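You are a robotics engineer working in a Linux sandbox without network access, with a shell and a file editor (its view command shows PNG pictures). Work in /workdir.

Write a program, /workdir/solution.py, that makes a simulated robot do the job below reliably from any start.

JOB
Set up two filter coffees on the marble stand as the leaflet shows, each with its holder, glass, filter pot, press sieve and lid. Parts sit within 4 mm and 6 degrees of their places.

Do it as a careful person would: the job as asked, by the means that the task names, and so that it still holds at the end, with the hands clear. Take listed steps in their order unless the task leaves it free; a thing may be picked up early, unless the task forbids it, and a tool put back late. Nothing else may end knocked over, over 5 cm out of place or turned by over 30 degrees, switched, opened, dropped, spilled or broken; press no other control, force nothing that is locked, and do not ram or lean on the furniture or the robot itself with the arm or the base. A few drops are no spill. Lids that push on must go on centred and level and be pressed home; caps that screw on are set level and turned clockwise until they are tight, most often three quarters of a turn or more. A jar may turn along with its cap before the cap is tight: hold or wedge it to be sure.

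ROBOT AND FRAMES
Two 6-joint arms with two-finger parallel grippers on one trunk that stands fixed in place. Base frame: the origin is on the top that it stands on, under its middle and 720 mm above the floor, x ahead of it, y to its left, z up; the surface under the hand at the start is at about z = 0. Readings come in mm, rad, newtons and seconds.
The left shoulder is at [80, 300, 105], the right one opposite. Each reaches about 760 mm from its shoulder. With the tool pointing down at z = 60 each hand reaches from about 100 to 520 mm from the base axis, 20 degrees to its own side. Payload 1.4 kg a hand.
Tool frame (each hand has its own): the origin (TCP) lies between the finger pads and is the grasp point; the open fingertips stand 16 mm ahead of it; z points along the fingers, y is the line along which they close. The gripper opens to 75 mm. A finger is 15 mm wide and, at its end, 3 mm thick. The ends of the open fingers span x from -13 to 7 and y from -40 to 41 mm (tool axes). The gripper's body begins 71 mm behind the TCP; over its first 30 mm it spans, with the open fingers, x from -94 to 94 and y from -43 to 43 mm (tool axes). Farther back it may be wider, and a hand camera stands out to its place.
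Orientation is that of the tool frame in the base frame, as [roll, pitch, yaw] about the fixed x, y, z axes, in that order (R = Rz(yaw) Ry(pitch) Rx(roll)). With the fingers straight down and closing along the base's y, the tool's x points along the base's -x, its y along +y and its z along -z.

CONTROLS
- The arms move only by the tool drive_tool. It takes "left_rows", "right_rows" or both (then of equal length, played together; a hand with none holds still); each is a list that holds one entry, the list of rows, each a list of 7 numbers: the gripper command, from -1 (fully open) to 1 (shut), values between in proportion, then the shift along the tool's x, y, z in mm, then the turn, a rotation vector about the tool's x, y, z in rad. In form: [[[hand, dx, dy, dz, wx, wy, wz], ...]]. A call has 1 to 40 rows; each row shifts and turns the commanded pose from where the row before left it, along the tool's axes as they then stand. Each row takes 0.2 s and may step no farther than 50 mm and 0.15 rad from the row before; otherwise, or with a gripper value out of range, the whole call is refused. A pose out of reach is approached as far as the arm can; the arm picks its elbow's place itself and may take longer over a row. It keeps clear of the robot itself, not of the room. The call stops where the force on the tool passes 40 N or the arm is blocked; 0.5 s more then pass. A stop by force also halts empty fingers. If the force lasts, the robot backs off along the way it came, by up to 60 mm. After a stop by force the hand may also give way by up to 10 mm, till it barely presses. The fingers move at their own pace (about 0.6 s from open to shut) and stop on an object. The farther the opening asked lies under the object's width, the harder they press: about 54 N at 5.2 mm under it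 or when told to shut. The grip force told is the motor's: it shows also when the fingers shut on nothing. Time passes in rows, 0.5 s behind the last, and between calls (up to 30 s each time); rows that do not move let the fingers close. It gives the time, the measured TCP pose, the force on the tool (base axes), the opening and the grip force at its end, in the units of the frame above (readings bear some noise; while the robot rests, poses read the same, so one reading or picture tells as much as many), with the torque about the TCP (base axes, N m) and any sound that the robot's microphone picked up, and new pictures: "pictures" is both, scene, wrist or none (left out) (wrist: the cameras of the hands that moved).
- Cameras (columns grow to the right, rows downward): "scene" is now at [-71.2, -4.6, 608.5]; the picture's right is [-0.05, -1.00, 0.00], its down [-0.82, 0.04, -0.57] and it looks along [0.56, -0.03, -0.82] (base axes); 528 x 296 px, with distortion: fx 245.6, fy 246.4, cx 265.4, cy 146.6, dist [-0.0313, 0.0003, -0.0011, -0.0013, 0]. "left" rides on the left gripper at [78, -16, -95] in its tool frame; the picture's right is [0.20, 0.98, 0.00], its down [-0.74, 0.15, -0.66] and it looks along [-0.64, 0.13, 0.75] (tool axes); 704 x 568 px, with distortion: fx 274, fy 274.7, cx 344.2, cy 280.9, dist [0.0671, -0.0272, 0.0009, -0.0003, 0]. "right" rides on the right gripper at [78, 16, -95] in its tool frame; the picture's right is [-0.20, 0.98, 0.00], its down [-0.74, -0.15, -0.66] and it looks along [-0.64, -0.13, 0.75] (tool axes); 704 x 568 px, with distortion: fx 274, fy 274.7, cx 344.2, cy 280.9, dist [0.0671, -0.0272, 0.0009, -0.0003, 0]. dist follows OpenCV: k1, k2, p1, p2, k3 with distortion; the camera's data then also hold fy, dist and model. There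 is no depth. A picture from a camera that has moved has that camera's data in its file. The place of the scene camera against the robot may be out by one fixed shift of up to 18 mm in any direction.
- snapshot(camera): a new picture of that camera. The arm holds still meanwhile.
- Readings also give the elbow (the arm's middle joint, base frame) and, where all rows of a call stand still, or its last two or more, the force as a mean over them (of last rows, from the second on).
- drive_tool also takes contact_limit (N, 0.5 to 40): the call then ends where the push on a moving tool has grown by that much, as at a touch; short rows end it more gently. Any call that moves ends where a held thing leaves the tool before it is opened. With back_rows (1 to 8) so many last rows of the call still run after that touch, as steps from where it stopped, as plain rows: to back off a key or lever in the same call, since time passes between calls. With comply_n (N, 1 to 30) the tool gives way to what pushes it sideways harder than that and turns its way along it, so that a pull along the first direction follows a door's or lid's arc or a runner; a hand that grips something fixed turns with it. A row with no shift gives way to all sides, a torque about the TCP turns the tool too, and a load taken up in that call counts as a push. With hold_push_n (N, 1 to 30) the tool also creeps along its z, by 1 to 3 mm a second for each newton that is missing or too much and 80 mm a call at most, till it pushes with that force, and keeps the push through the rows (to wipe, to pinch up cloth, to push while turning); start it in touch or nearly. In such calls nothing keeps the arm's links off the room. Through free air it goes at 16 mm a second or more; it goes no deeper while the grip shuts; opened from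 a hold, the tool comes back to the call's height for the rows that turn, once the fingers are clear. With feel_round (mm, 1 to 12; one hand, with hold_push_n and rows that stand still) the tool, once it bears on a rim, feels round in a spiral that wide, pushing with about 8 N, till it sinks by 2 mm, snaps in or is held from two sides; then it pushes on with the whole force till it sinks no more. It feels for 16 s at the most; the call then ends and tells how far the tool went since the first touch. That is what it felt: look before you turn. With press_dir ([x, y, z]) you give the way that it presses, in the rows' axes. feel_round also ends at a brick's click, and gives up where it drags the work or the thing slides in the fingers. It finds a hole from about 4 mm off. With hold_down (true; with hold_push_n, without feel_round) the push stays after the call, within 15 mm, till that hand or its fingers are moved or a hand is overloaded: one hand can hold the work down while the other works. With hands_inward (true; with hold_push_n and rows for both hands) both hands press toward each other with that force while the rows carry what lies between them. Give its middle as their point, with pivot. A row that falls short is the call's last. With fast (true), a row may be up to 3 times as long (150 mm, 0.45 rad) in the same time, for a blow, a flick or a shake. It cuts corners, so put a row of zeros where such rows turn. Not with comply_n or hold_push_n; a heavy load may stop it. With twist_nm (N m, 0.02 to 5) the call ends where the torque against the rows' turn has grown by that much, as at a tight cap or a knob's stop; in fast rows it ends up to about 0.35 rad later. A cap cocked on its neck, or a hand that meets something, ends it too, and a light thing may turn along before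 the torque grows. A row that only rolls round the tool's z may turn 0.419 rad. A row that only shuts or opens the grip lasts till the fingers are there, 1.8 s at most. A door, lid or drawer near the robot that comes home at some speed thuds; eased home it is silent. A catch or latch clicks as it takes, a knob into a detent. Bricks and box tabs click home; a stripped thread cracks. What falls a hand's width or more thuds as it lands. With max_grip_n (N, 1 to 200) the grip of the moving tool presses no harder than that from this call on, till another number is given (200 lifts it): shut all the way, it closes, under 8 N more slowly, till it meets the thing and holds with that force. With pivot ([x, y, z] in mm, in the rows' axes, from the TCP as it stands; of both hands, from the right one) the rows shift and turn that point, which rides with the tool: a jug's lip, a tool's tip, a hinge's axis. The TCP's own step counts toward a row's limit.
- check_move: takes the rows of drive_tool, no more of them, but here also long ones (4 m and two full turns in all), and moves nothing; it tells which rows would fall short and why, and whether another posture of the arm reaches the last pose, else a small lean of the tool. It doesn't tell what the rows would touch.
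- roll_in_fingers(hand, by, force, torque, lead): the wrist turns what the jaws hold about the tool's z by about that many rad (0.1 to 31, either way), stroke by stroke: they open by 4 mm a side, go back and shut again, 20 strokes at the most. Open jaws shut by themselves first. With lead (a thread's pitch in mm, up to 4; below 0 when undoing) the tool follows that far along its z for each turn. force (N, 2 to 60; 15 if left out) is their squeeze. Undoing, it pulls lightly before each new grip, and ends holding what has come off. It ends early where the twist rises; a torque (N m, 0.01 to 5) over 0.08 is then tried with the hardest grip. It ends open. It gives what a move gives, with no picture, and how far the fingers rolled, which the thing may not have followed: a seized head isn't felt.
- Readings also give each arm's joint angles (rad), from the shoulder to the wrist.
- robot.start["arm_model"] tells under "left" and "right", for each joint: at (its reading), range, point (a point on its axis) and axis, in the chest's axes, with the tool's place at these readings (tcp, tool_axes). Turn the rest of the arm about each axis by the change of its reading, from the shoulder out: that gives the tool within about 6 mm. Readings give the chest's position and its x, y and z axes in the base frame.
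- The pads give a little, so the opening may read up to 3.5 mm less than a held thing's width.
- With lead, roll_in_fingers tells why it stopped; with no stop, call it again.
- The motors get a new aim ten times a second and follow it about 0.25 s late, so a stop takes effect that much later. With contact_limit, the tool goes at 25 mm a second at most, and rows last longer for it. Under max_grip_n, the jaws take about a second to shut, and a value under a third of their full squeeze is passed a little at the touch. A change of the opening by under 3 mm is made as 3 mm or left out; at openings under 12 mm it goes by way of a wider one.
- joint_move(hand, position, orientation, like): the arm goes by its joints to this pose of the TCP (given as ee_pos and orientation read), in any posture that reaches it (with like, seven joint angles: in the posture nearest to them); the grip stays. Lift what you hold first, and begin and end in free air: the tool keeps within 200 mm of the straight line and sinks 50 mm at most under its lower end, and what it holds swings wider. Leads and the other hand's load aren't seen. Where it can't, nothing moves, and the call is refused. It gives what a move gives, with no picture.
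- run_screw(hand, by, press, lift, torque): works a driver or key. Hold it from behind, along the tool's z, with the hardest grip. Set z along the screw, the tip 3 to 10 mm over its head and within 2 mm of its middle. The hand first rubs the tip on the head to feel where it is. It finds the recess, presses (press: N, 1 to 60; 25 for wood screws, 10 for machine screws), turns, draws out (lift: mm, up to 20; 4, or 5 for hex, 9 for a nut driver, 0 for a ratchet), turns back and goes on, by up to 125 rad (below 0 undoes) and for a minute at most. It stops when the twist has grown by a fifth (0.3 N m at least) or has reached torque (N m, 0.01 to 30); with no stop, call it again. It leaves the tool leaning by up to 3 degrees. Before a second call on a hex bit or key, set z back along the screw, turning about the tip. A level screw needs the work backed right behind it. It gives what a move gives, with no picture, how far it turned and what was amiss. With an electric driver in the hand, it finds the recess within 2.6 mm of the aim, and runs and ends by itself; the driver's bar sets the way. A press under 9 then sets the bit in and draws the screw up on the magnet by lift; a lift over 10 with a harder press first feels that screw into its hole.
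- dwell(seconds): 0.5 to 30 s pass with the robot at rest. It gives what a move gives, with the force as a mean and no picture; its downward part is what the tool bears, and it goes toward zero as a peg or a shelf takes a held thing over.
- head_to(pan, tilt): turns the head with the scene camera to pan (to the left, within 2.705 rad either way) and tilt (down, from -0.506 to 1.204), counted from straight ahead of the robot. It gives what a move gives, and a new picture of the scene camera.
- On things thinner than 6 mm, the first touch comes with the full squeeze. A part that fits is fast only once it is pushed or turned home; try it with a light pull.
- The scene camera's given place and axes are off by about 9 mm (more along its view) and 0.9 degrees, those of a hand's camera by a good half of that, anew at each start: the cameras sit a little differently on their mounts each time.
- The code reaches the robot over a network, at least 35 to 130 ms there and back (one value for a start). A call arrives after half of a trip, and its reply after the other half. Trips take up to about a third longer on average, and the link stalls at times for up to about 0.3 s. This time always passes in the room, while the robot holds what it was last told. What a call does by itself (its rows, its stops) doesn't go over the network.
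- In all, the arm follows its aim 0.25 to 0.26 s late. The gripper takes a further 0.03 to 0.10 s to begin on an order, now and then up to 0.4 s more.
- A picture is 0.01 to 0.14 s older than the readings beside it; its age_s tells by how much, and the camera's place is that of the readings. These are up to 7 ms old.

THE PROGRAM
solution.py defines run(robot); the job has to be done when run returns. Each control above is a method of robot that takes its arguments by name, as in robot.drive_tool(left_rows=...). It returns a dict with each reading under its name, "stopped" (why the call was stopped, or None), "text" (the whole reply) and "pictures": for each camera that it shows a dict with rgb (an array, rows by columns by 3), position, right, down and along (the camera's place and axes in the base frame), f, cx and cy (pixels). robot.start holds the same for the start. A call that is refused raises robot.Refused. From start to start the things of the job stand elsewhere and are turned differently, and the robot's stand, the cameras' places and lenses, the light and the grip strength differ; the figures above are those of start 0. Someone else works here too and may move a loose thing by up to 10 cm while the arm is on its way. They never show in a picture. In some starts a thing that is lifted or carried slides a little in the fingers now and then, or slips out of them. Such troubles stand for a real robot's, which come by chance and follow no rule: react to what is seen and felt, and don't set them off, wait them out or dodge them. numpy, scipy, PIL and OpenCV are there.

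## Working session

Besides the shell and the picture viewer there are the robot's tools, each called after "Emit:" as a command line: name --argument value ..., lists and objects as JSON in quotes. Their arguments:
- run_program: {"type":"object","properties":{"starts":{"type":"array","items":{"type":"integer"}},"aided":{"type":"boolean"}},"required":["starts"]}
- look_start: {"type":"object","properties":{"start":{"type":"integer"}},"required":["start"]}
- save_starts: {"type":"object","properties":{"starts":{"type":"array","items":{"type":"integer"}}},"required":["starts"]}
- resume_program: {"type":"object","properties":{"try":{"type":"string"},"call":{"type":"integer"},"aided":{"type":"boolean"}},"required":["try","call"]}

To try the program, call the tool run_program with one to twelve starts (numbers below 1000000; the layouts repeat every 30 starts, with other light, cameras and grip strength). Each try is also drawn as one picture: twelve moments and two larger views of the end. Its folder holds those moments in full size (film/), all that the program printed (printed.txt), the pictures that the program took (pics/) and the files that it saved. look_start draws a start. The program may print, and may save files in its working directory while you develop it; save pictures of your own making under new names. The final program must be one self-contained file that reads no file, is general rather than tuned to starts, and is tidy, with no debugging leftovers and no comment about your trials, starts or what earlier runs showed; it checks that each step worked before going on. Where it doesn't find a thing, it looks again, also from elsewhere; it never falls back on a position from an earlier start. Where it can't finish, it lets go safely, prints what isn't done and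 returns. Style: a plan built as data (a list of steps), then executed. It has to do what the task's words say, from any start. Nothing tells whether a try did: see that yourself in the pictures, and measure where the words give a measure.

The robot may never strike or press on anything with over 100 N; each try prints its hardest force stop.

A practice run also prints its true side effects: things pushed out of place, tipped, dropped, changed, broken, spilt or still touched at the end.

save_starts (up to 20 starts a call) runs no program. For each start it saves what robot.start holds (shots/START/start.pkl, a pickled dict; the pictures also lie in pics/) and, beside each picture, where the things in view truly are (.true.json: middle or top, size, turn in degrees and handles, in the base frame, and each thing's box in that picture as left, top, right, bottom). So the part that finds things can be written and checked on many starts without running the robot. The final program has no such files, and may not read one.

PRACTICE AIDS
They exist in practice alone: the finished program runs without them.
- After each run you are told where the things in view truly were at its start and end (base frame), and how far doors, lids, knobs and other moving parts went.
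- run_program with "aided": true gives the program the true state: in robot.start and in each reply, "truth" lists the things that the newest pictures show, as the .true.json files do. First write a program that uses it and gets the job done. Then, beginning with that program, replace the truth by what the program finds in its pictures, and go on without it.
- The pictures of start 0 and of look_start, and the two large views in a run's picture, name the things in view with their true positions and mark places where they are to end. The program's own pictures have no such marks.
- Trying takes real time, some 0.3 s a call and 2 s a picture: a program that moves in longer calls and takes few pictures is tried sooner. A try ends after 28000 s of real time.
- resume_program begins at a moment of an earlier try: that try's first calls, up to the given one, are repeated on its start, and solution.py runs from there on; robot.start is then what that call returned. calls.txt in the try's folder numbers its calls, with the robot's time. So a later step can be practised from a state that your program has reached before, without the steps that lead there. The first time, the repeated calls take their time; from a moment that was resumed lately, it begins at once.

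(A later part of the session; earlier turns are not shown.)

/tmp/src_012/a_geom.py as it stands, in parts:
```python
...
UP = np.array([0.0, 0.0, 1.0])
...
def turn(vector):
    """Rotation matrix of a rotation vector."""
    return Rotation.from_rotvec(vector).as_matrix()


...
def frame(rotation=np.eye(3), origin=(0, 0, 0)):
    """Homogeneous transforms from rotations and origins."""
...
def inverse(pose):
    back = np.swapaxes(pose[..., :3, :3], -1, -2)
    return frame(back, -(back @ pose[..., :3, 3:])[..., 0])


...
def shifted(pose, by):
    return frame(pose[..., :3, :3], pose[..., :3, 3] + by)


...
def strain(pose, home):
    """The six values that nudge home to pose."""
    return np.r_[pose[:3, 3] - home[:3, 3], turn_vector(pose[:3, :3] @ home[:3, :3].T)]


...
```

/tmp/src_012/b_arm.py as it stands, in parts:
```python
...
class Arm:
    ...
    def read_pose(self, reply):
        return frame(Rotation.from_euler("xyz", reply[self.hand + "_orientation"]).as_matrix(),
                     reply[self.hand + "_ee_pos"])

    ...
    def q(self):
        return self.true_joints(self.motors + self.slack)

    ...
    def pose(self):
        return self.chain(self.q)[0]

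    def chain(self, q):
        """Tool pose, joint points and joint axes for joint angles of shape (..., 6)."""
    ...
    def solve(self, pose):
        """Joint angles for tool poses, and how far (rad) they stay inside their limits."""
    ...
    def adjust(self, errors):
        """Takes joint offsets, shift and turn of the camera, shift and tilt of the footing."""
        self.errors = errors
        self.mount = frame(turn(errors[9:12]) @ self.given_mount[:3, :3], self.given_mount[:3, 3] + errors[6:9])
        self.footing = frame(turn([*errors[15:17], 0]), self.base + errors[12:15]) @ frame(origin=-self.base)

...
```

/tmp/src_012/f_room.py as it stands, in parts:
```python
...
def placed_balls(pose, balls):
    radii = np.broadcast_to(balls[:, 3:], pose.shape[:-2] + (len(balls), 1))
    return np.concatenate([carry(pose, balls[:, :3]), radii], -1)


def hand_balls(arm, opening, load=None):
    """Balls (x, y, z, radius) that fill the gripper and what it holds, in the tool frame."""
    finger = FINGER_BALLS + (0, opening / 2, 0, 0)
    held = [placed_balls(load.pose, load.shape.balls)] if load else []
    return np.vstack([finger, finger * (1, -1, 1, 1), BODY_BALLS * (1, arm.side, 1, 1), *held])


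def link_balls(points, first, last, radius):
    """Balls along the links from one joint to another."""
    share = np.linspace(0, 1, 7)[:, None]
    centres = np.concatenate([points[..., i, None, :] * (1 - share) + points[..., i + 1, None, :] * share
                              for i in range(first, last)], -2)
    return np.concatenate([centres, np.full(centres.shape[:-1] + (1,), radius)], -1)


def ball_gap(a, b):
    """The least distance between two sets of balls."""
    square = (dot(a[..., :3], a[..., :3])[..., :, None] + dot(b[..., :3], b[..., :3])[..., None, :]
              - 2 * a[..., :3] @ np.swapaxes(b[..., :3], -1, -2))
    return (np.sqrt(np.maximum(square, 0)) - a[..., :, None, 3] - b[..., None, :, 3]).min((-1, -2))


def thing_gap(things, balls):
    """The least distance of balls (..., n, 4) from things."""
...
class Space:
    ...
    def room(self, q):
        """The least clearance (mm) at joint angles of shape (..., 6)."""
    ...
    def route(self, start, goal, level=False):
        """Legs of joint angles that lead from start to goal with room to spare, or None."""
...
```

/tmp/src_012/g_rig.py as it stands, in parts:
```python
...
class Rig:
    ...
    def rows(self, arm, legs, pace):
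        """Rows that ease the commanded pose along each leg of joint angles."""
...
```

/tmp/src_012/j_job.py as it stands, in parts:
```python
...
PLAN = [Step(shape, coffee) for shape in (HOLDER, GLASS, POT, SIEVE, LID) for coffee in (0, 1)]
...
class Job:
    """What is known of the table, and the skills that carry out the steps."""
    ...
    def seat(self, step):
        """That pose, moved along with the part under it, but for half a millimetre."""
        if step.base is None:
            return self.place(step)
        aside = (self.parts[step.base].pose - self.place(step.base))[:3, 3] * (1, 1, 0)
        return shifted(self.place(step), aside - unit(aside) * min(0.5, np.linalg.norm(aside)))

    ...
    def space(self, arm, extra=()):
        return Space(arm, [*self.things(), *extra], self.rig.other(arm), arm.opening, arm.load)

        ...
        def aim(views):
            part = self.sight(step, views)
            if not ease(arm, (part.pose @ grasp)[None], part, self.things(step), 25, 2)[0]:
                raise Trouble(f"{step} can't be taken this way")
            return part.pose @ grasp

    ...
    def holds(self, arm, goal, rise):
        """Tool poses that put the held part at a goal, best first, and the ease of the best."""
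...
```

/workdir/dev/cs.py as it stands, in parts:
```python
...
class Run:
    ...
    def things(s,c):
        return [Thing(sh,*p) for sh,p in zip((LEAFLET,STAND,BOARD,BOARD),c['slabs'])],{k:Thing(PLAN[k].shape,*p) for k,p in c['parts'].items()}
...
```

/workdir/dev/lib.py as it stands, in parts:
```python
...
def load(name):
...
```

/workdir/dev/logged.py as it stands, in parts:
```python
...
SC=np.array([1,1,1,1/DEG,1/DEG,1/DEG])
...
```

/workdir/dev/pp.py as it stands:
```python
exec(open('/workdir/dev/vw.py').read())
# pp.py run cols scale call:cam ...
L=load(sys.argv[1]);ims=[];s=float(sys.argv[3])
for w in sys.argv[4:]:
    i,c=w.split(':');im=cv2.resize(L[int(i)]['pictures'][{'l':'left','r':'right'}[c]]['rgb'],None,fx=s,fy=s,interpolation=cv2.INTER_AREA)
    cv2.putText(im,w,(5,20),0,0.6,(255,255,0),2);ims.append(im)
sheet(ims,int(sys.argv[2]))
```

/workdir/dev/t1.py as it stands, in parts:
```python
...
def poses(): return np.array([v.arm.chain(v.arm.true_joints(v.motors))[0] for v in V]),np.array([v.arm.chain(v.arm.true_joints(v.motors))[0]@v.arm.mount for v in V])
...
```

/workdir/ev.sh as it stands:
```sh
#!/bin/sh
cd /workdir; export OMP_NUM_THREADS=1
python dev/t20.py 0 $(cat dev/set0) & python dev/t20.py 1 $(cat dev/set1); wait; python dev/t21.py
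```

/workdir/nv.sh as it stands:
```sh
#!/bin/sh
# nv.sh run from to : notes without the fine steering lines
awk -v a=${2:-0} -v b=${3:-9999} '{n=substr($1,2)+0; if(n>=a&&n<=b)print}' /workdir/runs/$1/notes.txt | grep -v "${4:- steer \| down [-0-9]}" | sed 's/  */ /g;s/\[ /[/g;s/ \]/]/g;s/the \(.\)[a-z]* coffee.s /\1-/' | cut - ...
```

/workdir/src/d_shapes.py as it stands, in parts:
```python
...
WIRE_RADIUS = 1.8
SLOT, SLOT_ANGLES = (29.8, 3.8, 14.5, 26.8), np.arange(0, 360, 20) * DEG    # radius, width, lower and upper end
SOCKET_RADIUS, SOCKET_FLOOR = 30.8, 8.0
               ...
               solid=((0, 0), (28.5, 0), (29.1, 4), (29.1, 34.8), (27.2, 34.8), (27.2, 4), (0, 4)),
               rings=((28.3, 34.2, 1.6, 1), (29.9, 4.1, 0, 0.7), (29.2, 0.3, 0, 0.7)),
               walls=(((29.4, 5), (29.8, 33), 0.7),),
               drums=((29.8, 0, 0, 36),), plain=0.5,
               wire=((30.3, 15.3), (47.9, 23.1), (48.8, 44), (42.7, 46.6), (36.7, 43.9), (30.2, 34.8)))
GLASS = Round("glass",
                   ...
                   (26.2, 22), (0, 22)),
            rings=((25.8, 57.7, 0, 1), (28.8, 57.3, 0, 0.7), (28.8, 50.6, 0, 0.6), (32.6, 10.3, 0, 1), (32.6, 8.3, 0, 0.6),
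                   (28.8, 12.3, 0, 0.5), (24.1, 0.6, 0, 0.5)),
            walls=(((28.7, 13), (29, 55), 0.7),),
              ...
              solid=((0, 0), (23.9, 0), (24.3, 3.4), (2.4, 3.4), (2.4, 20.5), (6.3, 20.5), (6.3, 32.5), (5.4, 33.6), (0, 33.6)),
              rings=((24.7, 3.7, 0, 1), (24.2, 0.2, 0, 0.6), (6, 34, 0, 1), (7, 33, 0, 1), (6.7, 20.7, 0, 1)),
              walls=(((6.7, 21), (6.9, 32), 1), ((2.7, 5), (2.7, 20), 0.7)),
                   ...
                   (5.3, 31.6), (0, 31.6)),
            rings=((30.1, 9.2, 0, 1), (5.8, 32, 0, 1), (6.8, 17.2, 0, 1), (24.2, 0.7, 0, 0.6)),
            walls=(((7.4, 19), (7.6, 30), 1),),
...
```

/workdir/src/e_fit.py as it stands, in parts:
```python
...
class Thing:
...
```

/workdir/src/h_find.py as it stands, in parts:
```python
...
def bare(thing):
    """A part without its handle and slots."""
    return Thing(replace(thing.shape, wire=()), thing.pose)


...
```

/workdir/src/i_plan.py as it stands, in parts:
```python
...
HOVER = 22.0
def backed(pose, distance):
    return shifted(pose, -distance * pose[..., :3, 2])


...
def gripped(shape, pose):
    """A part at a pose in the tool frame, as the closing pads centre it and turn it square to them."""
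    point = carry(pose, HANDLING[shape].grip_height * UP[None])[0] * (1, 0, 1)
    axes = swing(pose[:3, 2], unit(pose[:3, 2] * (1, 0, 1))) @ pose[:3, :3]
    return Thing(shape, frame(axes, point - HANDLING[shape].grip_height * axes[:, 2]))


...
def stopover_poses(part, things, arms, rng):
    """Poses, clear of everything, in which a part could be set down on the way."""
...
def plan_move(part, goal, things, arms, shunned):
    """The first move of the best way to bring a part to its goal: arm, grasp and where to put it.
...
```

```bash
cd /workdir && python - <<'EOF'
p='src/h_find.py';s=open(p).read()
s=s.replace('''    return Thing(replace(thing.shape, wire=()), thing.pose)
''','''    return Thing(replace(thing.shape, wire=()), thing.pose) if thing.shape.wire else thing
''')
open(p,'w').write(s)
p='src/d_shapes.py';s=open(p).read()
s=s.replace("(29.8, 3.8, 14.5, 26.8)","(29.8, 3.8, 14.8, 27)").replace("((28.3, 34.2, 1.6, 1), (29.9, 4.1, 0, 0.7), (29.2, 0.3, 0, 0.7))","((28.3, 34.3, 1.7, 1), (30, 4.8, 0, 0.7), (29.2, 0.6, 0, 0.7))")
s=s.replace("((30.3, 15.3), (47.9, 23.1), (48.8, 44), (42.7, 46.6), (36.7, 43.9), (30.2, 34.8))","((30.2, 15.5), (47.7, 23), (48.8, 44.5), (42.8, 46.8), (36.5, 44.7), (30.7, 34.5))")
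s=s.replace("((25.8, 57.7, 0, 1), (28.8, 57.3, 0, 0.7), (28.8, 50.6, 0, 0.6), (32.6, 10.3, 0, 1), (32.6, 8.3, 0, 0.6),","((25.7, 58, 0, 1), (28.4, 57.3, 0, 0.7), (29.3, 51, 0, 0.6), (32.7, 10.6, 0, 1), (32.3, 8, 0, 0.6),")
s=s.replace("(28.8, 12.3, 0, 0.5), (24.1, 0.6, 0, 0.5))","(28.9, 12.6, 0, 0.5), (24, 0.8, 0, 0.5))")
s=s.replace("((24.7, 3.7, 0, 1), (24.2, 0.2, 0, 0.6), (6, 34, 0, 1), (7, 33, 0, 1), (6.7, 20.7, 0, 1))","((24.8, 3.9, 0, 1), (23.9, 0.1, 0, 0.6), (6.2, 34.1, 0, 1), (7.1, 33.3, 0, 0.7), (6.8, 20.8, 0, 1))")
s=s.replace("((30.1, 9.2, 0, 1), (5.8, 32, 0, 1), (6.8, 17.2, 0, 1), (24.2, 0.7, 0, 0.6))","((30.1, 9.4, 0, 1), (5.8, 32.3, 0, 1), (6.4, 16.9, 0, 1), (24.2, 0.8, 0, 0.6))")
open(p,'w').write(s)
EOF
./ev.sh
```

```text
holdergauge   30 old 1.72 max 3.9 | new 0.71 max 1.7 (start4:30) z,tilt,yaw mean [ 0.7  0.1 -0.2] sd [0.6 0.7 0.3] score 0.67/0.73 base 0.78
holderplaced   7 old 1.27 max 2.7 | new 0.85 max 1.7 (start9:42) z,tilt,yaw mean [ 0.6  0.2 -0.6] sd [0.2 0.1 0.4] score 0.75/0.79 base 0.81
glass gauge   20 old 1.55 max 3.2 | new 0.62 max 1.2 (start1:327) z,tilt,yaw mean [0.3 0.2 0. ] sd [0.4 0.4 0. ] score 0.58/0.63 base 0.75
glass placed   9 old 1.89 max 2.9 | new 0.72 max 1.1 (start0:101) z,tilt,yaw mean [0.2 0.2 0. ] sd [0.2 0.1 0. ] score 0.65/0.70 base 0.67
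pot   gauge   12 old 1.11 max 1.7 | new 0.66 max 1.1 (start0:148) z,tilt,yaw mean [0.5 0.5 0. ] sd [0.3 0.4 0. ] score 0.69/0.76 base 0.60
pot   placed   6 old 0.83 max 1.4 | new 0.82 max 1.2 (start0:194) z,tilt,yaw mean [0.3 0.1 0. ] sd [0.1 0.1 0. ] score 0.81/0.81 base 0.44
sieve gauge   14 old 0.61 max 1.1 | new 0.70 max 1.9 (start4:349) z,tilt,yaw mean [0.6 0.7 0. ] sd [0.5 1.1 0. ] score 0.66/0.73 base 0.80
sieve placed   6 old 1.29 max 2.5 | new 0.65 max 0.9 (start4:366) z,tilt,yaw mean [-0.1  0.4  0. ] sd [0.1 0.1 0. ] score 0.71/0.72 base 0.82
lid   gauge    8 old 1.16 max 2.7 | new 0.60 max 1.1 (start4:417) z,tilt,yaw mean [0.2 0.3 0. ] sd [0.4 0.2 0. ] score 0.64/0.74 base 0.80
lid   placed   4 old 0.77 max 1.1 | new 0.72 max 1.0 (start1:644) z,tilt,yaw mean [0.1 0.2 0. ] sd [0.1 0.1 0. ] score 0.67/0.73 base 0.72
```

```bash
cd /workdir && for r in 012_start1 012_start4 012_start9 012_start0; do echo == $r; ./nv.sh $r | grep -B2 '!!' | grep -v '^--' | grep -v ' fit ' | cut -c1-120 | awk -v r=$r '{n=substr($1,2)+0; if(!(r=="012_start1"&&n<330))print}' | head -60; done; python - <<'EOF'
exec(open('/workdir/dev/cs.py').read())
for n in ('012_start1','012_start4','012_start9'):
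    R=Run(n)
    for i,d in enumerate(R.L):
        k=[k for k in d if 'out of reach' in k]
        if k or d.get('stopped'): print(n,i,d.get('stopped'),[(x,d[x]) for x in k],'spare',[round(float(a.solve(a.read_pose(d))[1]),2) for a in R.arms])
EOF
```

```text
== 012_start1
[338] !! a move was cut short: out of reach
[525] placed [4.6 0.13 0. 0.] [-3.82 2.4 -0.13]
[525] !! r-sieve is not exactly in its place
[556] placed [3.61 0.09 0. 0.] [-2.99 1.85 -0.09]
[556] !! r-sieve is not exactly in its place
[616] r-lid try 1
[616] plan 0.81 left lean 40 tilt 2 direct
[618] !! the left arm finds no free way
== 012_start4
[17] sight holder 0.76 moved [1.22 1.97 0.1] tilt 0.0
[22] gripped 58.0 16.8 miss [0.71 0.25 1.27]
[23] !! the left arm finds no free way
[44] sight holder 0.66 moved [-2.01 -2.41 0.6] tilt 12.2
[45] sight holder 0.64 moved [-0.2 -0.59 0.04] tilt 11.5
[47] !! a move was cut short: out of reach
[110] sight glass 0.56 moved [-0.16 -0.2 0.12] tilt 86.0
[114] gripped 57.5 16.1 miss [0.04 0.13 0.88]
[116] !! a move was cut short: stopped in row 12 (right hand): the held thing left the tool; the commanded pose is now t
[182] placed [3.1 0.29 0.05 0.] [-3.1 -0.57 0.29]
[182] !! r-glass is not exactly in its place
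[217] placed [4.02 0.17 0.03 0.] [-3.17 -2.47 0.17]
[217] !! r-glass is not exactly in its place
[366] plan 0.81 right lean 40 tilt 0 direct
[369] sight lid 0.02 moved [0.14 0.07 -0.42] tilt 0.0
[369] !! l-lid is not where it was
== 012_start9
[42] placed [3.21 0.39 0.01 2.85] [-3.23 -0.27 -0.39]
[42] !! l-holder is not exactly in its place
[59] gauge 0.65 slid [-0.68 0.17 0.49 0.09 -0.57 0.43]
[70] lowered to 6.6
[70] !! l-holder did not go down into its seat
[80] gauge 0.63 slid [-0.32 0.19 0.42 -0.41 -0.34 0.07]
[88] lowered to 7.4
[88] !! l-holder did not go down into its seat
[90] l-holder try 4
[91] !! the left arm finds no free way
[95] gauge 0.63 slid [1.3 -0.18 -1.13 -0.48 3.25 -0.6]
[95] !! l-holder can't be put down as it is held
[97] l-holder try 6
[98] !! the left arm finds no free way
[99] l-holder try 7
[99] !! the left arm finds no free way
[100] l-holder try 8
[100] !! the left arm finds no free way
[101] l-holder try 9
[101] !! the left arm finds no free way
== 012_start0
[228] lowered to -2.9
[231] sight sieve 0.47 moved [0.94 2.54 0.02] tilt 0.8
[231] !! l-sieve is not where it was
[252] found l-sieve 0.64 [48.92 -296.7 14.95] tilt 121
[252] plan 0.00 left lean -180 tilt 121 direct
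[252] !! no hand can move the sieve
[252] l-sieve try 3
[252] plan 0.00 left lean -180 tilt 121 direct
[252] !! no hand can move the sieve
[252] l-sieve try 4
[252] plan 0.00 left lean -180 tilt 121 direct
[252] !! no hand can move the sieve
[252] l-sieve try 5
[252] plan 0.00 left lean -180 tilt 121 direct
[252] !! no hand can move the sieve
[252] l-sieve try 6
[252] plan 0.00 left lean -180 tilt 121 direct
[252] !! no hand can move the sieve
[252] l-sieve try 7
[252] plan 0.00 left lean -180 tilt 121 direct
[252] !! no hand can move the sieve
[252] l-sieve try 8
[252] plan 0.00 left lean -180 tilt 121 direct
[252] !! no hand can move the sieve
[252] l-sieve try 9
[252] plan 0.00 left lean -180 tilt 121 direct
[252] !! no hand can move the sieve
012_start1 149 None [('right hand out of reach, approached as far as the arm can', 'row 1 (row 1: the arm would meet the other arm; short by 5.0 mm and 0.0 rad)')] spare [0.16, 0.75]
012_start1 164 None [('right hand out of reach, approached as far as the arm can', 'row 1 (row 1: the arm would meet the other arm; short by 5.0 mm and 0.0 rad)')] spare [0.14, 0.73]
012_start1 338 None [('left hand out of reach, approached as far as the arm can', 'row 1 (row 1: the arm would meet the other arm; short by 5.0 mm and 0.0 rad)')] spare [0.65, 0.61]
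012_start4 47 None [('left hand out of reach, approached as far as the arm can', 'row 4 (row 4: the arm would meet the other arm; short by 3.0 mm and 0.0 rad)')] spare [1.16, 0.39]
012_start4 116 stopped in row 12 (right hand): the held thing left the tool; the commanded pose is now the measured one [] spare [0.44, 0.53]
```

```bash
cd /workdir && cat > dev/t27.py <<'EOF'
exec(open('/workdir/dev/cs.py').read())
def seg(a,b,c,d):
    s=np.linspace(0,1,40)[:,None];return np.linalg.norm((a+s*(b-a))[:,None]-(c+s*(d-c))[None],axis=-1).min()
for n in sys.argv[1:]:
    R=Run(n);rows=[]
    for i,d in enumerate(R.L):
        if 'left_ee_pos' not in d: continue
        B=[];S=[]
        for a,st in zip(R.arms,R.state[i]):
            tool,pts,_=a.chain(st[0]);B.append((placed_balls(tool,hand_balls(a,st[2])),link_balls(pts,2,4,50)));S.append((pts,tool))
        g=[ball_gap(x,y) for x in B[0] for y in B[1]]
        bad=any('out of reach' in k for k in d)
        rows.append((min(g),i,bad,np.round(g),np.round(seg(S[0][0][4],S[0][1][:3,3],S[1][0][4],S[1][1][:3,3]))))
    last=-99
    for r in sorted(rows,key=lambda r:r[1]):
        if r[2] or (r[0]<32 and r[1]>last+12): print(n,r[1],'BAD' if r[2] else '',r[3],r[4]);last=r[1]
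EOF
python dev/t27.py 012_start1 012_start4 012_start9 012_start0; python dev/pp.py 012_start1 2 0.7 139:l 139:r 327:l 327:r
```

```text
012_start1 25  [ 26. 117.  61.  96.] 103.0
012_start1 38  [ 25. 122.  61.  98.] 103.0
012_start1 147  [ 32.  38. 130. 100.] 94.0
012_start1 149 BAD [ 32.  38. 132. 103.] 95.0
012_start1 162  [ 30.  38. 132. 102.] 93.0
012_start1 164 BAD [ 30.  38. 132. 102.] 93.0
012_start1 178  [ 27.  89. 138. 158.] 94.0
012_start1 201  [ 28.  45. 130.  94.] 90.0
012_start1 214  [ 26.  37. 137. 109.] 91.0
012_start1 233  [ 32. 106.  33.  77.] 91.0
012_start1 246  [ 28. 130.  36.  87.] 91.0
012_start1 286  [ 28.  63. 104. 124.] 78.0
012_start1 299  [ 25.  62. 114. 131.] 81.0
012_start1 322  [34. 92. 28. 66.] 87.0
012_start1 335  [ 28. 106.  24.  70.] 85.0
012_start1 338 BAD [ 26. 111.  24.  71.] 84.0
012_start1 373  [ 31. 120.  57. 113.] 97.0
012_start1 410  [ 30. 119.  50.  97.] 96.0
012_start1 435  [ 32. 123.  63. 105.] 99.0
012_start1 456  [ 32. 122.  49.  92.] 99.0
012_start1 469  [ 21. 131.  48. 103.] 98.0
012_start1 514  [ 31. 132.  56. 106.] 101.0
012_start1 546  [ 32. 130.  54. 104.] 100.0
012_start1 578  [ 32. 135.  55. 108.] 102.0
012_start1 614  [ 21.  52. 106. 103.] 70.0
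012_start1 629  [ 18.  97.  85. 122.] 61.0
012_start1 642  [  4.  80.  90. 115.] 62.0
012_start4 47 BAD [ 97. 152. 101. 111.] 233.0
012_start4 85  [23. 67. 77. 82.] 94.0
012_start4 105  [27. 93. 55. 74.] 100.0
012_start4 164  [ 30.  97. 147. 172.] 98.0
012_start4 177  [ 31.  87. 163. 181.] 107.0
012_start4 198  [ 31.  58. 113. 109.] 104.0
012_start4 211  [ 26.  48. 125. 110.] 100.0
012_start4 231  [ 32.  58. 112. 108.] 103.0
012_start4 244  [ 24.  47. 124. 108.] 99.0
012_start4 270  [ 35. 100.  32.  83.] 88.0
012_start4 296  [ 32.  44. 113.  83.] 91.0
012_start4 348  [ 29.  60. 113.  93.] 95.0
012_start4 361  [ 24.  50. 124. 101.] 98.0
012_start4 392  [ 31. 115.  84. 133.] 101.0
012_start4 425  [ 32.  50. 117.  90.] 95.0
012_start9 24  [ 28.  53. 106. 115.] 84.0
012_start9 37  [ 18.  48. 118. 119.] 86.0
012_start0 26  [ 23. 101.  48. 109.] 70.0
012_start0 39  [ 24. 114.  44. 110.] 68.0
012_start0 55  [18. 31. 96. 64.] 68.0
012_start0 68  [ 0. 27. 96. 70.] 67.0
012_start0 81  [ 9. 78. 45. 62.] 85.0
012_start0 94  [ 7. 96. 27. 65.] 85.0
012_start0 120  [ 31.  76. 107. 115.] 103.0
012_start0 133  [ 24.  63. 120. 115.] 102.0
012_start0 149  [29. 97. 37. 67.] 88.0
012_start0 162  [ 26. 101.  34.  70.] 85.0
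012_start0 192  [ 27.  54. 111.  93.] 97.0
012_start0 205  [26. 79. 63. 93.] 66.0
012_start0 218  [31. 89. 54. 93.] 68.0
```

View /workdir/v/a.png

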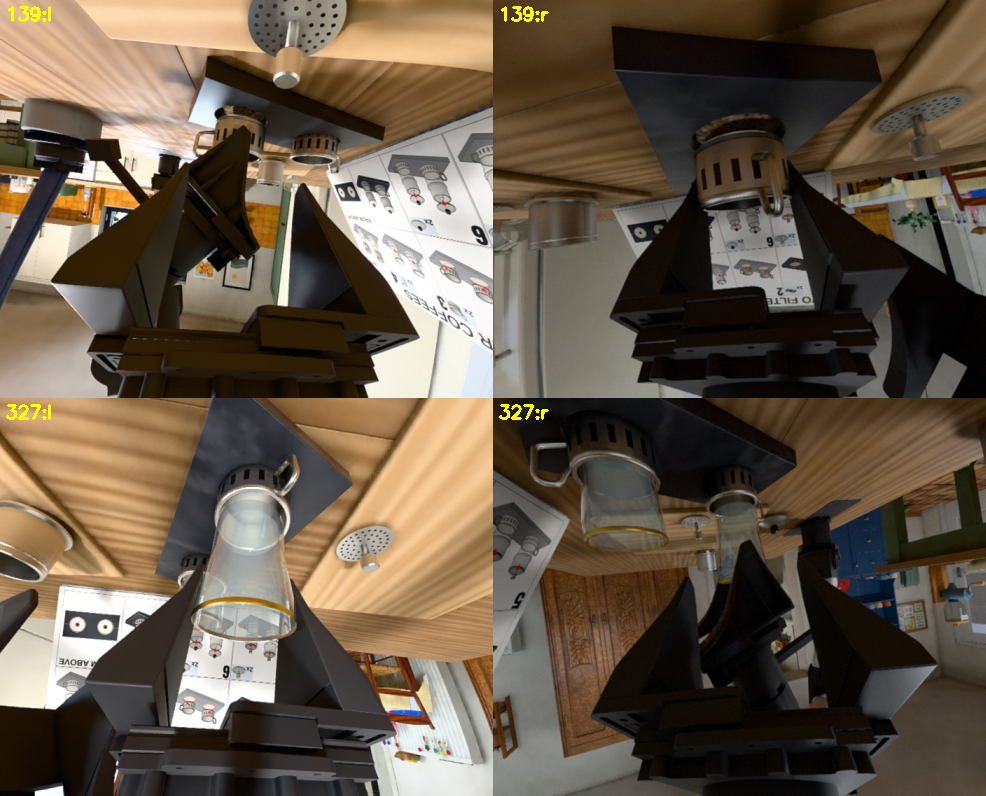

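```bash
cd /workdir && python - <<'EOF'
exec(open('/workdir/dev/cs.py').read())
R=Run('012_start1');print(R.L[149]['text']);print(R.L[149]['call'])
for n,lo,hi,k in (('012_start1',145,176,1),('012_start4',44,52,0)):
    R=Run(n);a=R.arms[k];aim=a.read_pose(R.L[0])
    for i,d in enumerate(R.L[:hi]):
        if d['call'] and a.hand+'_rows' in d['call'][1]:
            for r in d['call'][1][a.hand+'_rows'][0]: aim=aim@frame(turn(r[4:]),r[1:4])
        if i>=lo and (i<lo+9 or i>hi-14): print(i,strain(aim,a.read_pose(d))*SC)
R=Run('012_start4');print(R.L[47]['text'])
for a,st in zip(R.arms,R.state[47]): print(a.chain(st[0])[1],a.chain(st[0])[0][:3])
EOF
```

```text
time_s: 369.4
left_ee_pos: [328.1, 217.7, 107.4]
left_orientation: [-3.129, 0.862, 1.438]
left_ft_force: [0.2, 1.4, 0.6]
left_moment: [0.06, -0.06, -0.02]
left_grip_width: 74.9
left_gripper_force: 0.1
left_joint angles: [-0.051, 0.12, 0.0, 1.873, 1.374, 0.731, -1.861]
left_elbow: [112.0, 303.1, 367.1]
right_ee_pos: [301.0, 129.2, 53.8]
right_orientation: [2.946, 0.682, 2.922]
right_ft_force: [1.1, 6.6, 0.0]
right_moment: [-0.03, -0.02, 0.0]
right_grip_width: 58.4
right_gripper_force: 16.2
right_joint angles: [1.187, 0.606, 0.0, 1.384, 0.785, 2.187, 1.218]
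right_elbow: [124.1, -142.1, 321.8]
right hand out of reach, approached as far as the arm can: row 1 (row 1: the arm would meet the other arm; short by 5.0 mm and 0.0 rad)
right joints allow a turn about the tool's z of: [0.698, 0.0]
chest position: [-0.0, -0.0, 104.9]
chest axes: [[1.0, 0.0, 0.0], [0.0, 1.0, 0.0], [0.0, 0.0, 1.0]]
head pan, tilt: [0.178, 1.037]
('drive_tool', {'right_rows': [[[1.0, 3.248484125400836, -0.6686405583153601, 3.766234876081228, 2.5088314787110337e-05, 3.039823641488825e-05, -1.0257852088668465e-05], [1.0, 0.0, 0.0, 0.0, 0.0, 0.0, 0.0]]], 'pictures': 'none', 'max_grip_n': 20})
145 [ 0.58  1.77  4.38  0.37 -0.57 -0.2 ]
146 [ 2.59  1.67  5.38  0.58 -0.61 -0.36]
147 [ 2.53  0.7   2.28  0.22 -0.41 -0.35]
148 [ 2.94  1.21 -1.64  0.23 -0.12 -0.32]
149 [ 1.28  1.84 -4.56  0.31 -0.37 -0.22]
150 [ 3.38  1.14 -3.86  0.54 -0.37 -0.49]
151 [ 0.32  2.07 -2.39  0.66 -0.69 -0.03]
152 [ 1.32  1.27 -2.49  0.58 -0.44 -0.19]
153 [ 2.6   1.73 -1.63  0.8  -0.57 -0.41]
163 [ 1.88  2.02 -6.3   0.77 -0.67  0.02]
164 [  0.72   2.54 -12.41   0.48  -0.54  -0.06]
165 [  1.42   2.74 -11.71   0.48  -0.72  -0.03]
166 [  2.25   2.12 -12.78   0.57  -0.61  -0.34]
167 [  2.15   2.12 -13.08   0.49  -0.59  -0.3 ]
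168 [  0.18   1.4  -14.13   0.09  -0.57  -0.23]
169 [ -0.22   2.9  -12.13   0.34  -0.63   0.1 ]
170 [  1.58   2.   -13.63   0.55  -0.32  -0.13]
171 [ -0.84   1.18 -17.36  -0.3   -0.48   0.16]
172 [ -2.32  -3.84 -23.15  -1.96   0.33  -0.07]
173 [  0.32   2.1  -14.57   0.51  -0.38  -0.12]
174 [  1.52   1.7  -13.77   0.41  -0.59  -0.27]
175 [  1.64   2.71 -12.42   0.78  -0.7   -0.33]
44 [ 0.06 -0.33 -1.57  0.29 -0.   -0.42]
45 [ 0.54 -1.96  0.21 -0.33  0.15  0.19]
46 [ 0.65 -0.98 -0.31 -0.19 -0.12 -0.02]
47 [ 3.21 -9.68 -5.73 -0.3  -0.17 -0.11]
48 [ 2.13 -6.57 -3.76 -0.02 -0.14 -0.06]
49 [ 1.66 -7.43 -5.16 -0.05 -0.4   0.25]
50 [ 1.66 -7.43 -5.26 -0.05 -0.4   0.25]
51 [ 1.66 -7.43 -5.26 -0.05 -0.4   0.25]
time_s: 156.8
left_ee_pos: [170.8, -239.7, 54.4]
left_orientation: [2.792, 0.855, 1.417]
left_ft_force: [-0.1, 2.1, -0.3]
left_moment: [0.03, -0.03, 0.02]
left_grip_width: 74.9
left_gripper_force: 0.1
left_joint angles: [1.417, 0.545, 0.0, 1.653, 0.044, 1.682, -0.201]
left_elbow: [84.1, 144.9, 331.1]
left hand out of reach, approached as far as the arm can: row 4 (row 4: the arm would meet the other arm; short by 3.0 mm and 0.0 rad)
right_ee_pos: [269.5, -393.4, 209.8]
right_orientation: [3.101, 0.585, 2.855]
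right_ft_force: [0.9, 0.3, -0.8]
right_moment: [-0.03, -0.02, 0.01]
right_grip_width: 74.9
right_gripper_force: 0.1
right_joint angles: [-0.497, -0.461, 0.0, 1.892, 1.145, 1.415, -0.178]
right_elbow: [-25.8, -252.9, 342.0]
left joints allow a turn about the tool's z of: [0.0, -2.269]
chest position: [-0.1, -0.1, 105.0]
chest axes: [[1.0, 0.0, 0.0], [0.0, 1.0, 0.0], [0.0, 0.0, 1.0]]
head pan, tilt: [0.127, 1.098]
[[  59.9   299.9    64.1 ]
 [  62.97  280.14  105.  ]
 [  83.74  145.25  331.01]
 [ 119.34  -85.67  236.05]
 [ 131.94 -167.26  221.08]
 [ 136.27 -169.62  168.34]] [[   0.1     0.97    0.23  170.79]
 [   0.65    0.11   -0.75 -239.75]
 [  -0.75    0.22   -0.62   54.37]]
[[  59.9  -300.1    64.1 ]
 [  77.47 -309.66  105.  ]
 [ -25.87 -253.39  341.42]
 [ 179.83 -365.32  434.96]
 [ 244.04 -400.25  393.87]
 [ 233.84 -388.44  343.2 ]] [[  -0.8     0.26    0.54  269.5 ]
 [   0.24    0.96   -0.12 -393.41]
 [  -0.55    0.03   -0.83  209.8 ]]
```

```bash
cd /workdir && ./nv.sh 012_start4 14 60 | grep -v " fit "; echo; ./nv.sh 012_start1 612 626| grep -v " fit "; echo; ./nv.sh 012_start9 40 101 | grep -v " fit "| grep -v gauge; ./nv.sh 012_start4 114 135 | grep -v " fit "; ./nv.sh 012_start4 366 385 | grep -v " fit "
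```

```text
[15] l-holder try 1
[15] plan 0.52 left lean 40 tilt 1 direct
[16] sight holder 0.78 moved [2.6 2.75 -0.34] tilt 0.1
[17] sight holder 0.76 moved [1.22 1.97 0.1] tilt 0.0
[22] gripped 58.0 16.8 miss [0.71 0.25 1.27]
[23] !! the left arm finds no free way
[24] l-holder try 2
[27] gauge 0.72 slid [2.09 0.66 -2.62 -0.15 0.19 -0.1]
[30] gauge 0.69 slid [0.11 0.28 -0.48 0.03 0.26 -0.08]
[39] lowered to 0.2
[42] sight holder 0.73 moved [-1.3 -0.46 -1.25] tilt 0.3
[42] released [1.95 1.53 0.65 0.71] [1.04 1.55 -1.53]
[42] placed [1.13 0.29 0.02 0.71] [1.02 0.47 -0.29]
[42] r-holder try 1
[42] plan 0.57 left lean 50 tilt 13 direct
[44] sight holder 0.66 moved [-2.01 -2.41 0.6] tilt 12.2
[45] sight holder 0.64 moved [-0.2 -0.59 0.04] tilt 11.5
[47] !! a move was cut short: out of reach
[48] r-holder try 2
[48] plan 0.46 right lean 0 tilt 11 direct
[50] sight holder 0.82 moved [1.72 1.31 0.37] tilt 11.8
[51] sight holder 0.81 moved [0.18 0.77 0.2] tilt 12.4
[55] gripped 58.2 17.0 miss [-0.58 -0.41 -0.04]
[59] gauge 0.72 slid [0.2 -1.46 -0.72 0.34 0.7 -0.25]

[613] lowered to 0.1
[616] sight lid 0.65 moved [-0.23 -0.46 -2.2] tilt 0.9
[616] released [1.17 0.8 0.63 0.] [-0.22 -1.34 0.8]
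[616] placed [1.19 0.14 0.02 0.] [0.36 -1.19 0.14]
[616] r-lid try 1
[616] plan 0.81 left lean 40 tilt 2 direct
[618] !! the left arm finds no free way
[618] r-lid try 2
[618] plan 0.80 right lean 40 tilt 2 direct
[620] sight lid 0.85 moved [4.02 1.9 -0.29] tilt 0.0
[621] sight lid 0.82 moved [0.66 -1.06 -0.03] tilt 0.1
[625] gripped 14.7 16.3 miss [-0.99 -1.79 -2.41]

[42] sight holder 0.69 moved [-3.34 0.93 2.81] tilt 1.4
[42] released [2.79 1.09 1.46 3.13] [-2.59 0.33 -1.08]
[42] placed [3.21 0.39 0.01 2.85] [-3.23 -0.27 -0.39]
[42] !! l-holder is not exactly in its place
[44] l-holder try 2
[44] plan 0.53 left lean 50 tilt 0 direct
[46] sight holder 0.77 moved [0.04 0.04 0.24] tilt 0.1
[47] sight holder 0.71 moved [-0.04 -0.46 0.39] tilt 0.1
[52] gripped 58.0 16.2 miss [-0.19 0.47 1.22]
[70] lowered to 6.6
[70] !! l-holder did not go down into its seat
[72] l-holder try 3
[88] lowered to 7.4
[88] !! l-holder did not go down into its seat
[90] l-holder try 4
[91] !! the left arm finds no free way
[92] l-holder try 5
[95] !! l-holder can't be put down as it is held
[97] l-holder try 6
[98] !! the left arm finds no free way
[99] l-holder try 7
[99] !! the left arm finds no free way
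[100] l-holder try 8
[100] !! the left arm finds no free way
[101] l-holder try 9
[101] !! the left arm finds no free way
[114] gripped 57.5 16.1 miss [0.04 0.13 0.88]
[116] !! a move was cut short: stopped in row 12 (right hand): the held thing left the tool; the commanded pose is now the measured one
[118] r-glass try 2
[124] found r-glass 0.53 [457.11 -526.28 28.07] tilt 86
[124] plan 0.34 right lean 100 tilt 86 stopover [367.75 -511.32 23.44] [-0.69 -0.72 0.07]
[127] sight glass 0.51 moved [-0.81 1.23 -1.8] tilt 86.0
[128] sight glass 0.54 moved [-0.64 0.77 0.11] tilt 86.0
[134] gripped 56.7 16.9 miss [0.58 0.26 3.2]
[366] sight sieve 0.63 moved [0.44 0.05 1.22] tilt 1.4
[366] released [0.92 2.68 1.66 0.] [-0.53 0.6 -2.67]
[366] placed [1.83 0.06 0. 0.] [-1.81 -0.25 -0.06]
[366] l-lid try 1
[366] plan 0.81 right lean 40 tilt 0 direct
[369] sight lid 0.02 moved [0.14 0.07 -0.42] tilt 0.0
[369] !! l-lid is not where it was
[371] l-lid try 2
[379] found l-lid 0.82 [321.39 180.92 26.06] tilt 1
[379] plan 0.81 left lean 40 tilt 1 direct
[382] sight lid 0.61 moved [1.08 -0.68 -0.15] tilt 0.0
[383] sight lid 0.58 moved [0.24 0.44 0.01] tilt 0.0
```

```bash
cd /workdir && cat >> dev/cs.py <<'EOF'
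class Fake:
    Refused=RuntimeError
    def __init__(s,start): s.start=start
def job_at(R,call,grip=None):
    c=[c for c in R.C if c['call']<=call][-1];J=Job(Fake(R.L[0]));J.slabs,parts=R.things(c)
    J.parts={PLAN[k]:p for k,p in parts.items()};J.lost=set(PLAN)-set(J.parts);J.done={PLAN[k] for k in c['done']}
    for k,(a,e) in enumerate(zip(J.arms,c['errors'])):
        a.adjust(e)
        if c['loads'][k] is not None: a.step=PLAN[c['step']];a.load=Thing(a.step.shape,c['loads'][k])
        if grip and R.state[grip][k][2]<70 and R.L[grip][a.hand+'_gripper_force']>5:
            a.motors,a.slack,a.opening=R.state[grip][k];a.step=PLAN[c['step']];a.load=gripped(a.step.shape,inverse(a.pose)@J.parts[a.step].pose)
        a.motors,a.slack,a.opening=R.state[call][k]
    return J
def why(space,q):
    tool,points,_=space.arm.chain(q);hand=placed_balls(tool,space.hand);whole=np.vstack([hand,link_balls(points,2,4,50)]);points[0,2]=20
    d={'table':(whole[:,2]-whole[:,3]).min(),'self':ball_gap(hand,link_balls(points,0,2,42)),**{t.shape.name+str(i):thing_gap([t],whole) for i,t in enumerate(space.things)}}
    if space.other is not None: d['other']=ball_gap(whole,space.other)
    return ' '.join(f'{k} {v:.0f}' for k,v in sorted(d.items(),key=lambda kv:kv[1])[:3])
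EOF
cat > /tmp/a.py <<'EOF'
exec(open('/workdir/dev/cs.py').read())
R=Run('012_start4');J=job_at(R,23,22);a=J.arms[0];sp=J.space(a);print(a.q,why(sp,a.q),a.solve(a.pose)[1])
tools,w=J.holds(a,J.seat(PLAN[0]),31);q=a.solve(shifted(tools,31*UP))[0];print(w,q,why(sp,q[0]))
for level in (True,False):
    leg=sp.leg(a.q,q[0],level);print(level,None if leg is None else sp.room(leg), sp.route(a.q,q[0],level) is not None)
R=Run('012_start1');J=job_at(R,618);a=J.arms[0];a.opening=44;sp=J.space(a);print(a.q,why(sp,a.q),J.arms[1].q)
arm,grasp,t=plan_move(J.parts[PLAN[9]],J.seat(PLAN[9]),J.things(PLAN[9]),J.arms,[]);q=arm.solve(backed(J.parts[PLAN[9]].pose@grasp,70))[0];print(q,why(sp,q))
R=Run('012_start9')
for call in (91,98):
  J=job_at(R,call);a=J.arms[0];sp=J.space(a);print(a.q,why(sp,a.q),a.solve(a.pose)[1],a.pose[:3,3])
  tools,w=J.holds(a,J.seat(PLAN[0]),31);q=a.solve(shifted(tools,31*UP))[0];print(w,q,[why(sp,x) for x in q[:1]])
  held=Thing(a.load.shape,a.pose@a.load.pose);poses=stopover_poses(held,J.things(),J.arms,np.random.default_rng(4));ws=[J.holds(a,p,HOVER)[1] for p in poses];print(np.sort(ws)[::-1][:8]);p=poses[np.argmax(ws)]
  tools,w=J.holds(a,p,22);q=a.solve(shifted(tools,22*UP))[0][0];print(p[:3,3],q,why(sp,q))
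  for level in (True,False):
    leg=sp.leg(a.q,q,level);print(level,None if leg is None else np.round(sp.room(leg))[::2], sp.route(a.q,q,level) is not None)
EOF
python /tmp/a.py
```

```text
[ 0.02 -0.44  2.52  0.65  2.13  0.85] board2 13 table 23 lid9 28 0.5309982990491187
0.7042199964817835 [[0.85 0.48 1.54 0.73 2.14 0.91]] stand1 21 table 38 pot12 68
True [ 13.14  13.58  14.04  14.51  14.97  15.43  15.9   16.36   9.86   4.35   2.25   1.38  -1.09  -2.63  -9.59 -16.19 -13.9   -4.87  -4.04  -3.99  -1.5   -1.43  -2.77  -3.97  -4.48  -4.36   7.88  15.82
  19.54  20.01  20.47  20.94  21.4 ] False
False [ 13.14  15.39  17.56  19.67  21.72  23.69  25.59  27.43  28.91  27.69  23.07  17.18  11.59   6.66   1.35  -3.64  -8.25 -12.19 -15.37 -19.74 -20.28 -19.5  -18.8  -15.49  -8.24  -9.64 -16.51 -18.97
 -18.86 -18.71 -18.64 -12.75  -6.27  -3.1   -3.24  -2.41  -4.12  -4.43  -4.28  -2.49  -4.28   0.89  -3.91  -3.93  -2.86  -2.22   5.17  13.    20.74  28.76  27.89  26.39  24.81  23.17  21.45] False
[ 0.14 -0.07  1.84  0.88  0.6  -1.68] pot11 60 lid12 62 pot5 65 [-0.5  -0.45  1.88  1.13  1.44 -0.21]
   plan 0.81 left lean 40 tilt 2 direct
[ 1.04  0.6   1.25  1.    0.87 -1.12] lid10 57 board3 69 pot11 72
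[ 0.92  0.66  1.37  0.61  0.73 -0.92] stand1 16 table 27 board3 30 0.6920479847405487 [ 282.37 -157.69   61.74]
0.6882262624036823 [[ 0.92  0.66  1.35  0.64  0.74 -0.92]] ['stand1 21 table 34 board3 36']
[0. 0. 0. 0. 0. 0. 0. 0.]Traceback (most recent call last):
  File "/tmp/a.py", line 13, in <module>
    tools,w=J.holds(a,p,22);q=a.solve(shifted(tools,22*UP))[0][0];print(p[:3,3],q,why(sp,q))
                              ~~~~~~~~~~~~~~~~~~~~~~~~~~~~~~~~^^^
IndexError: index 0 is out of bounds for axis 0 with size 0
```

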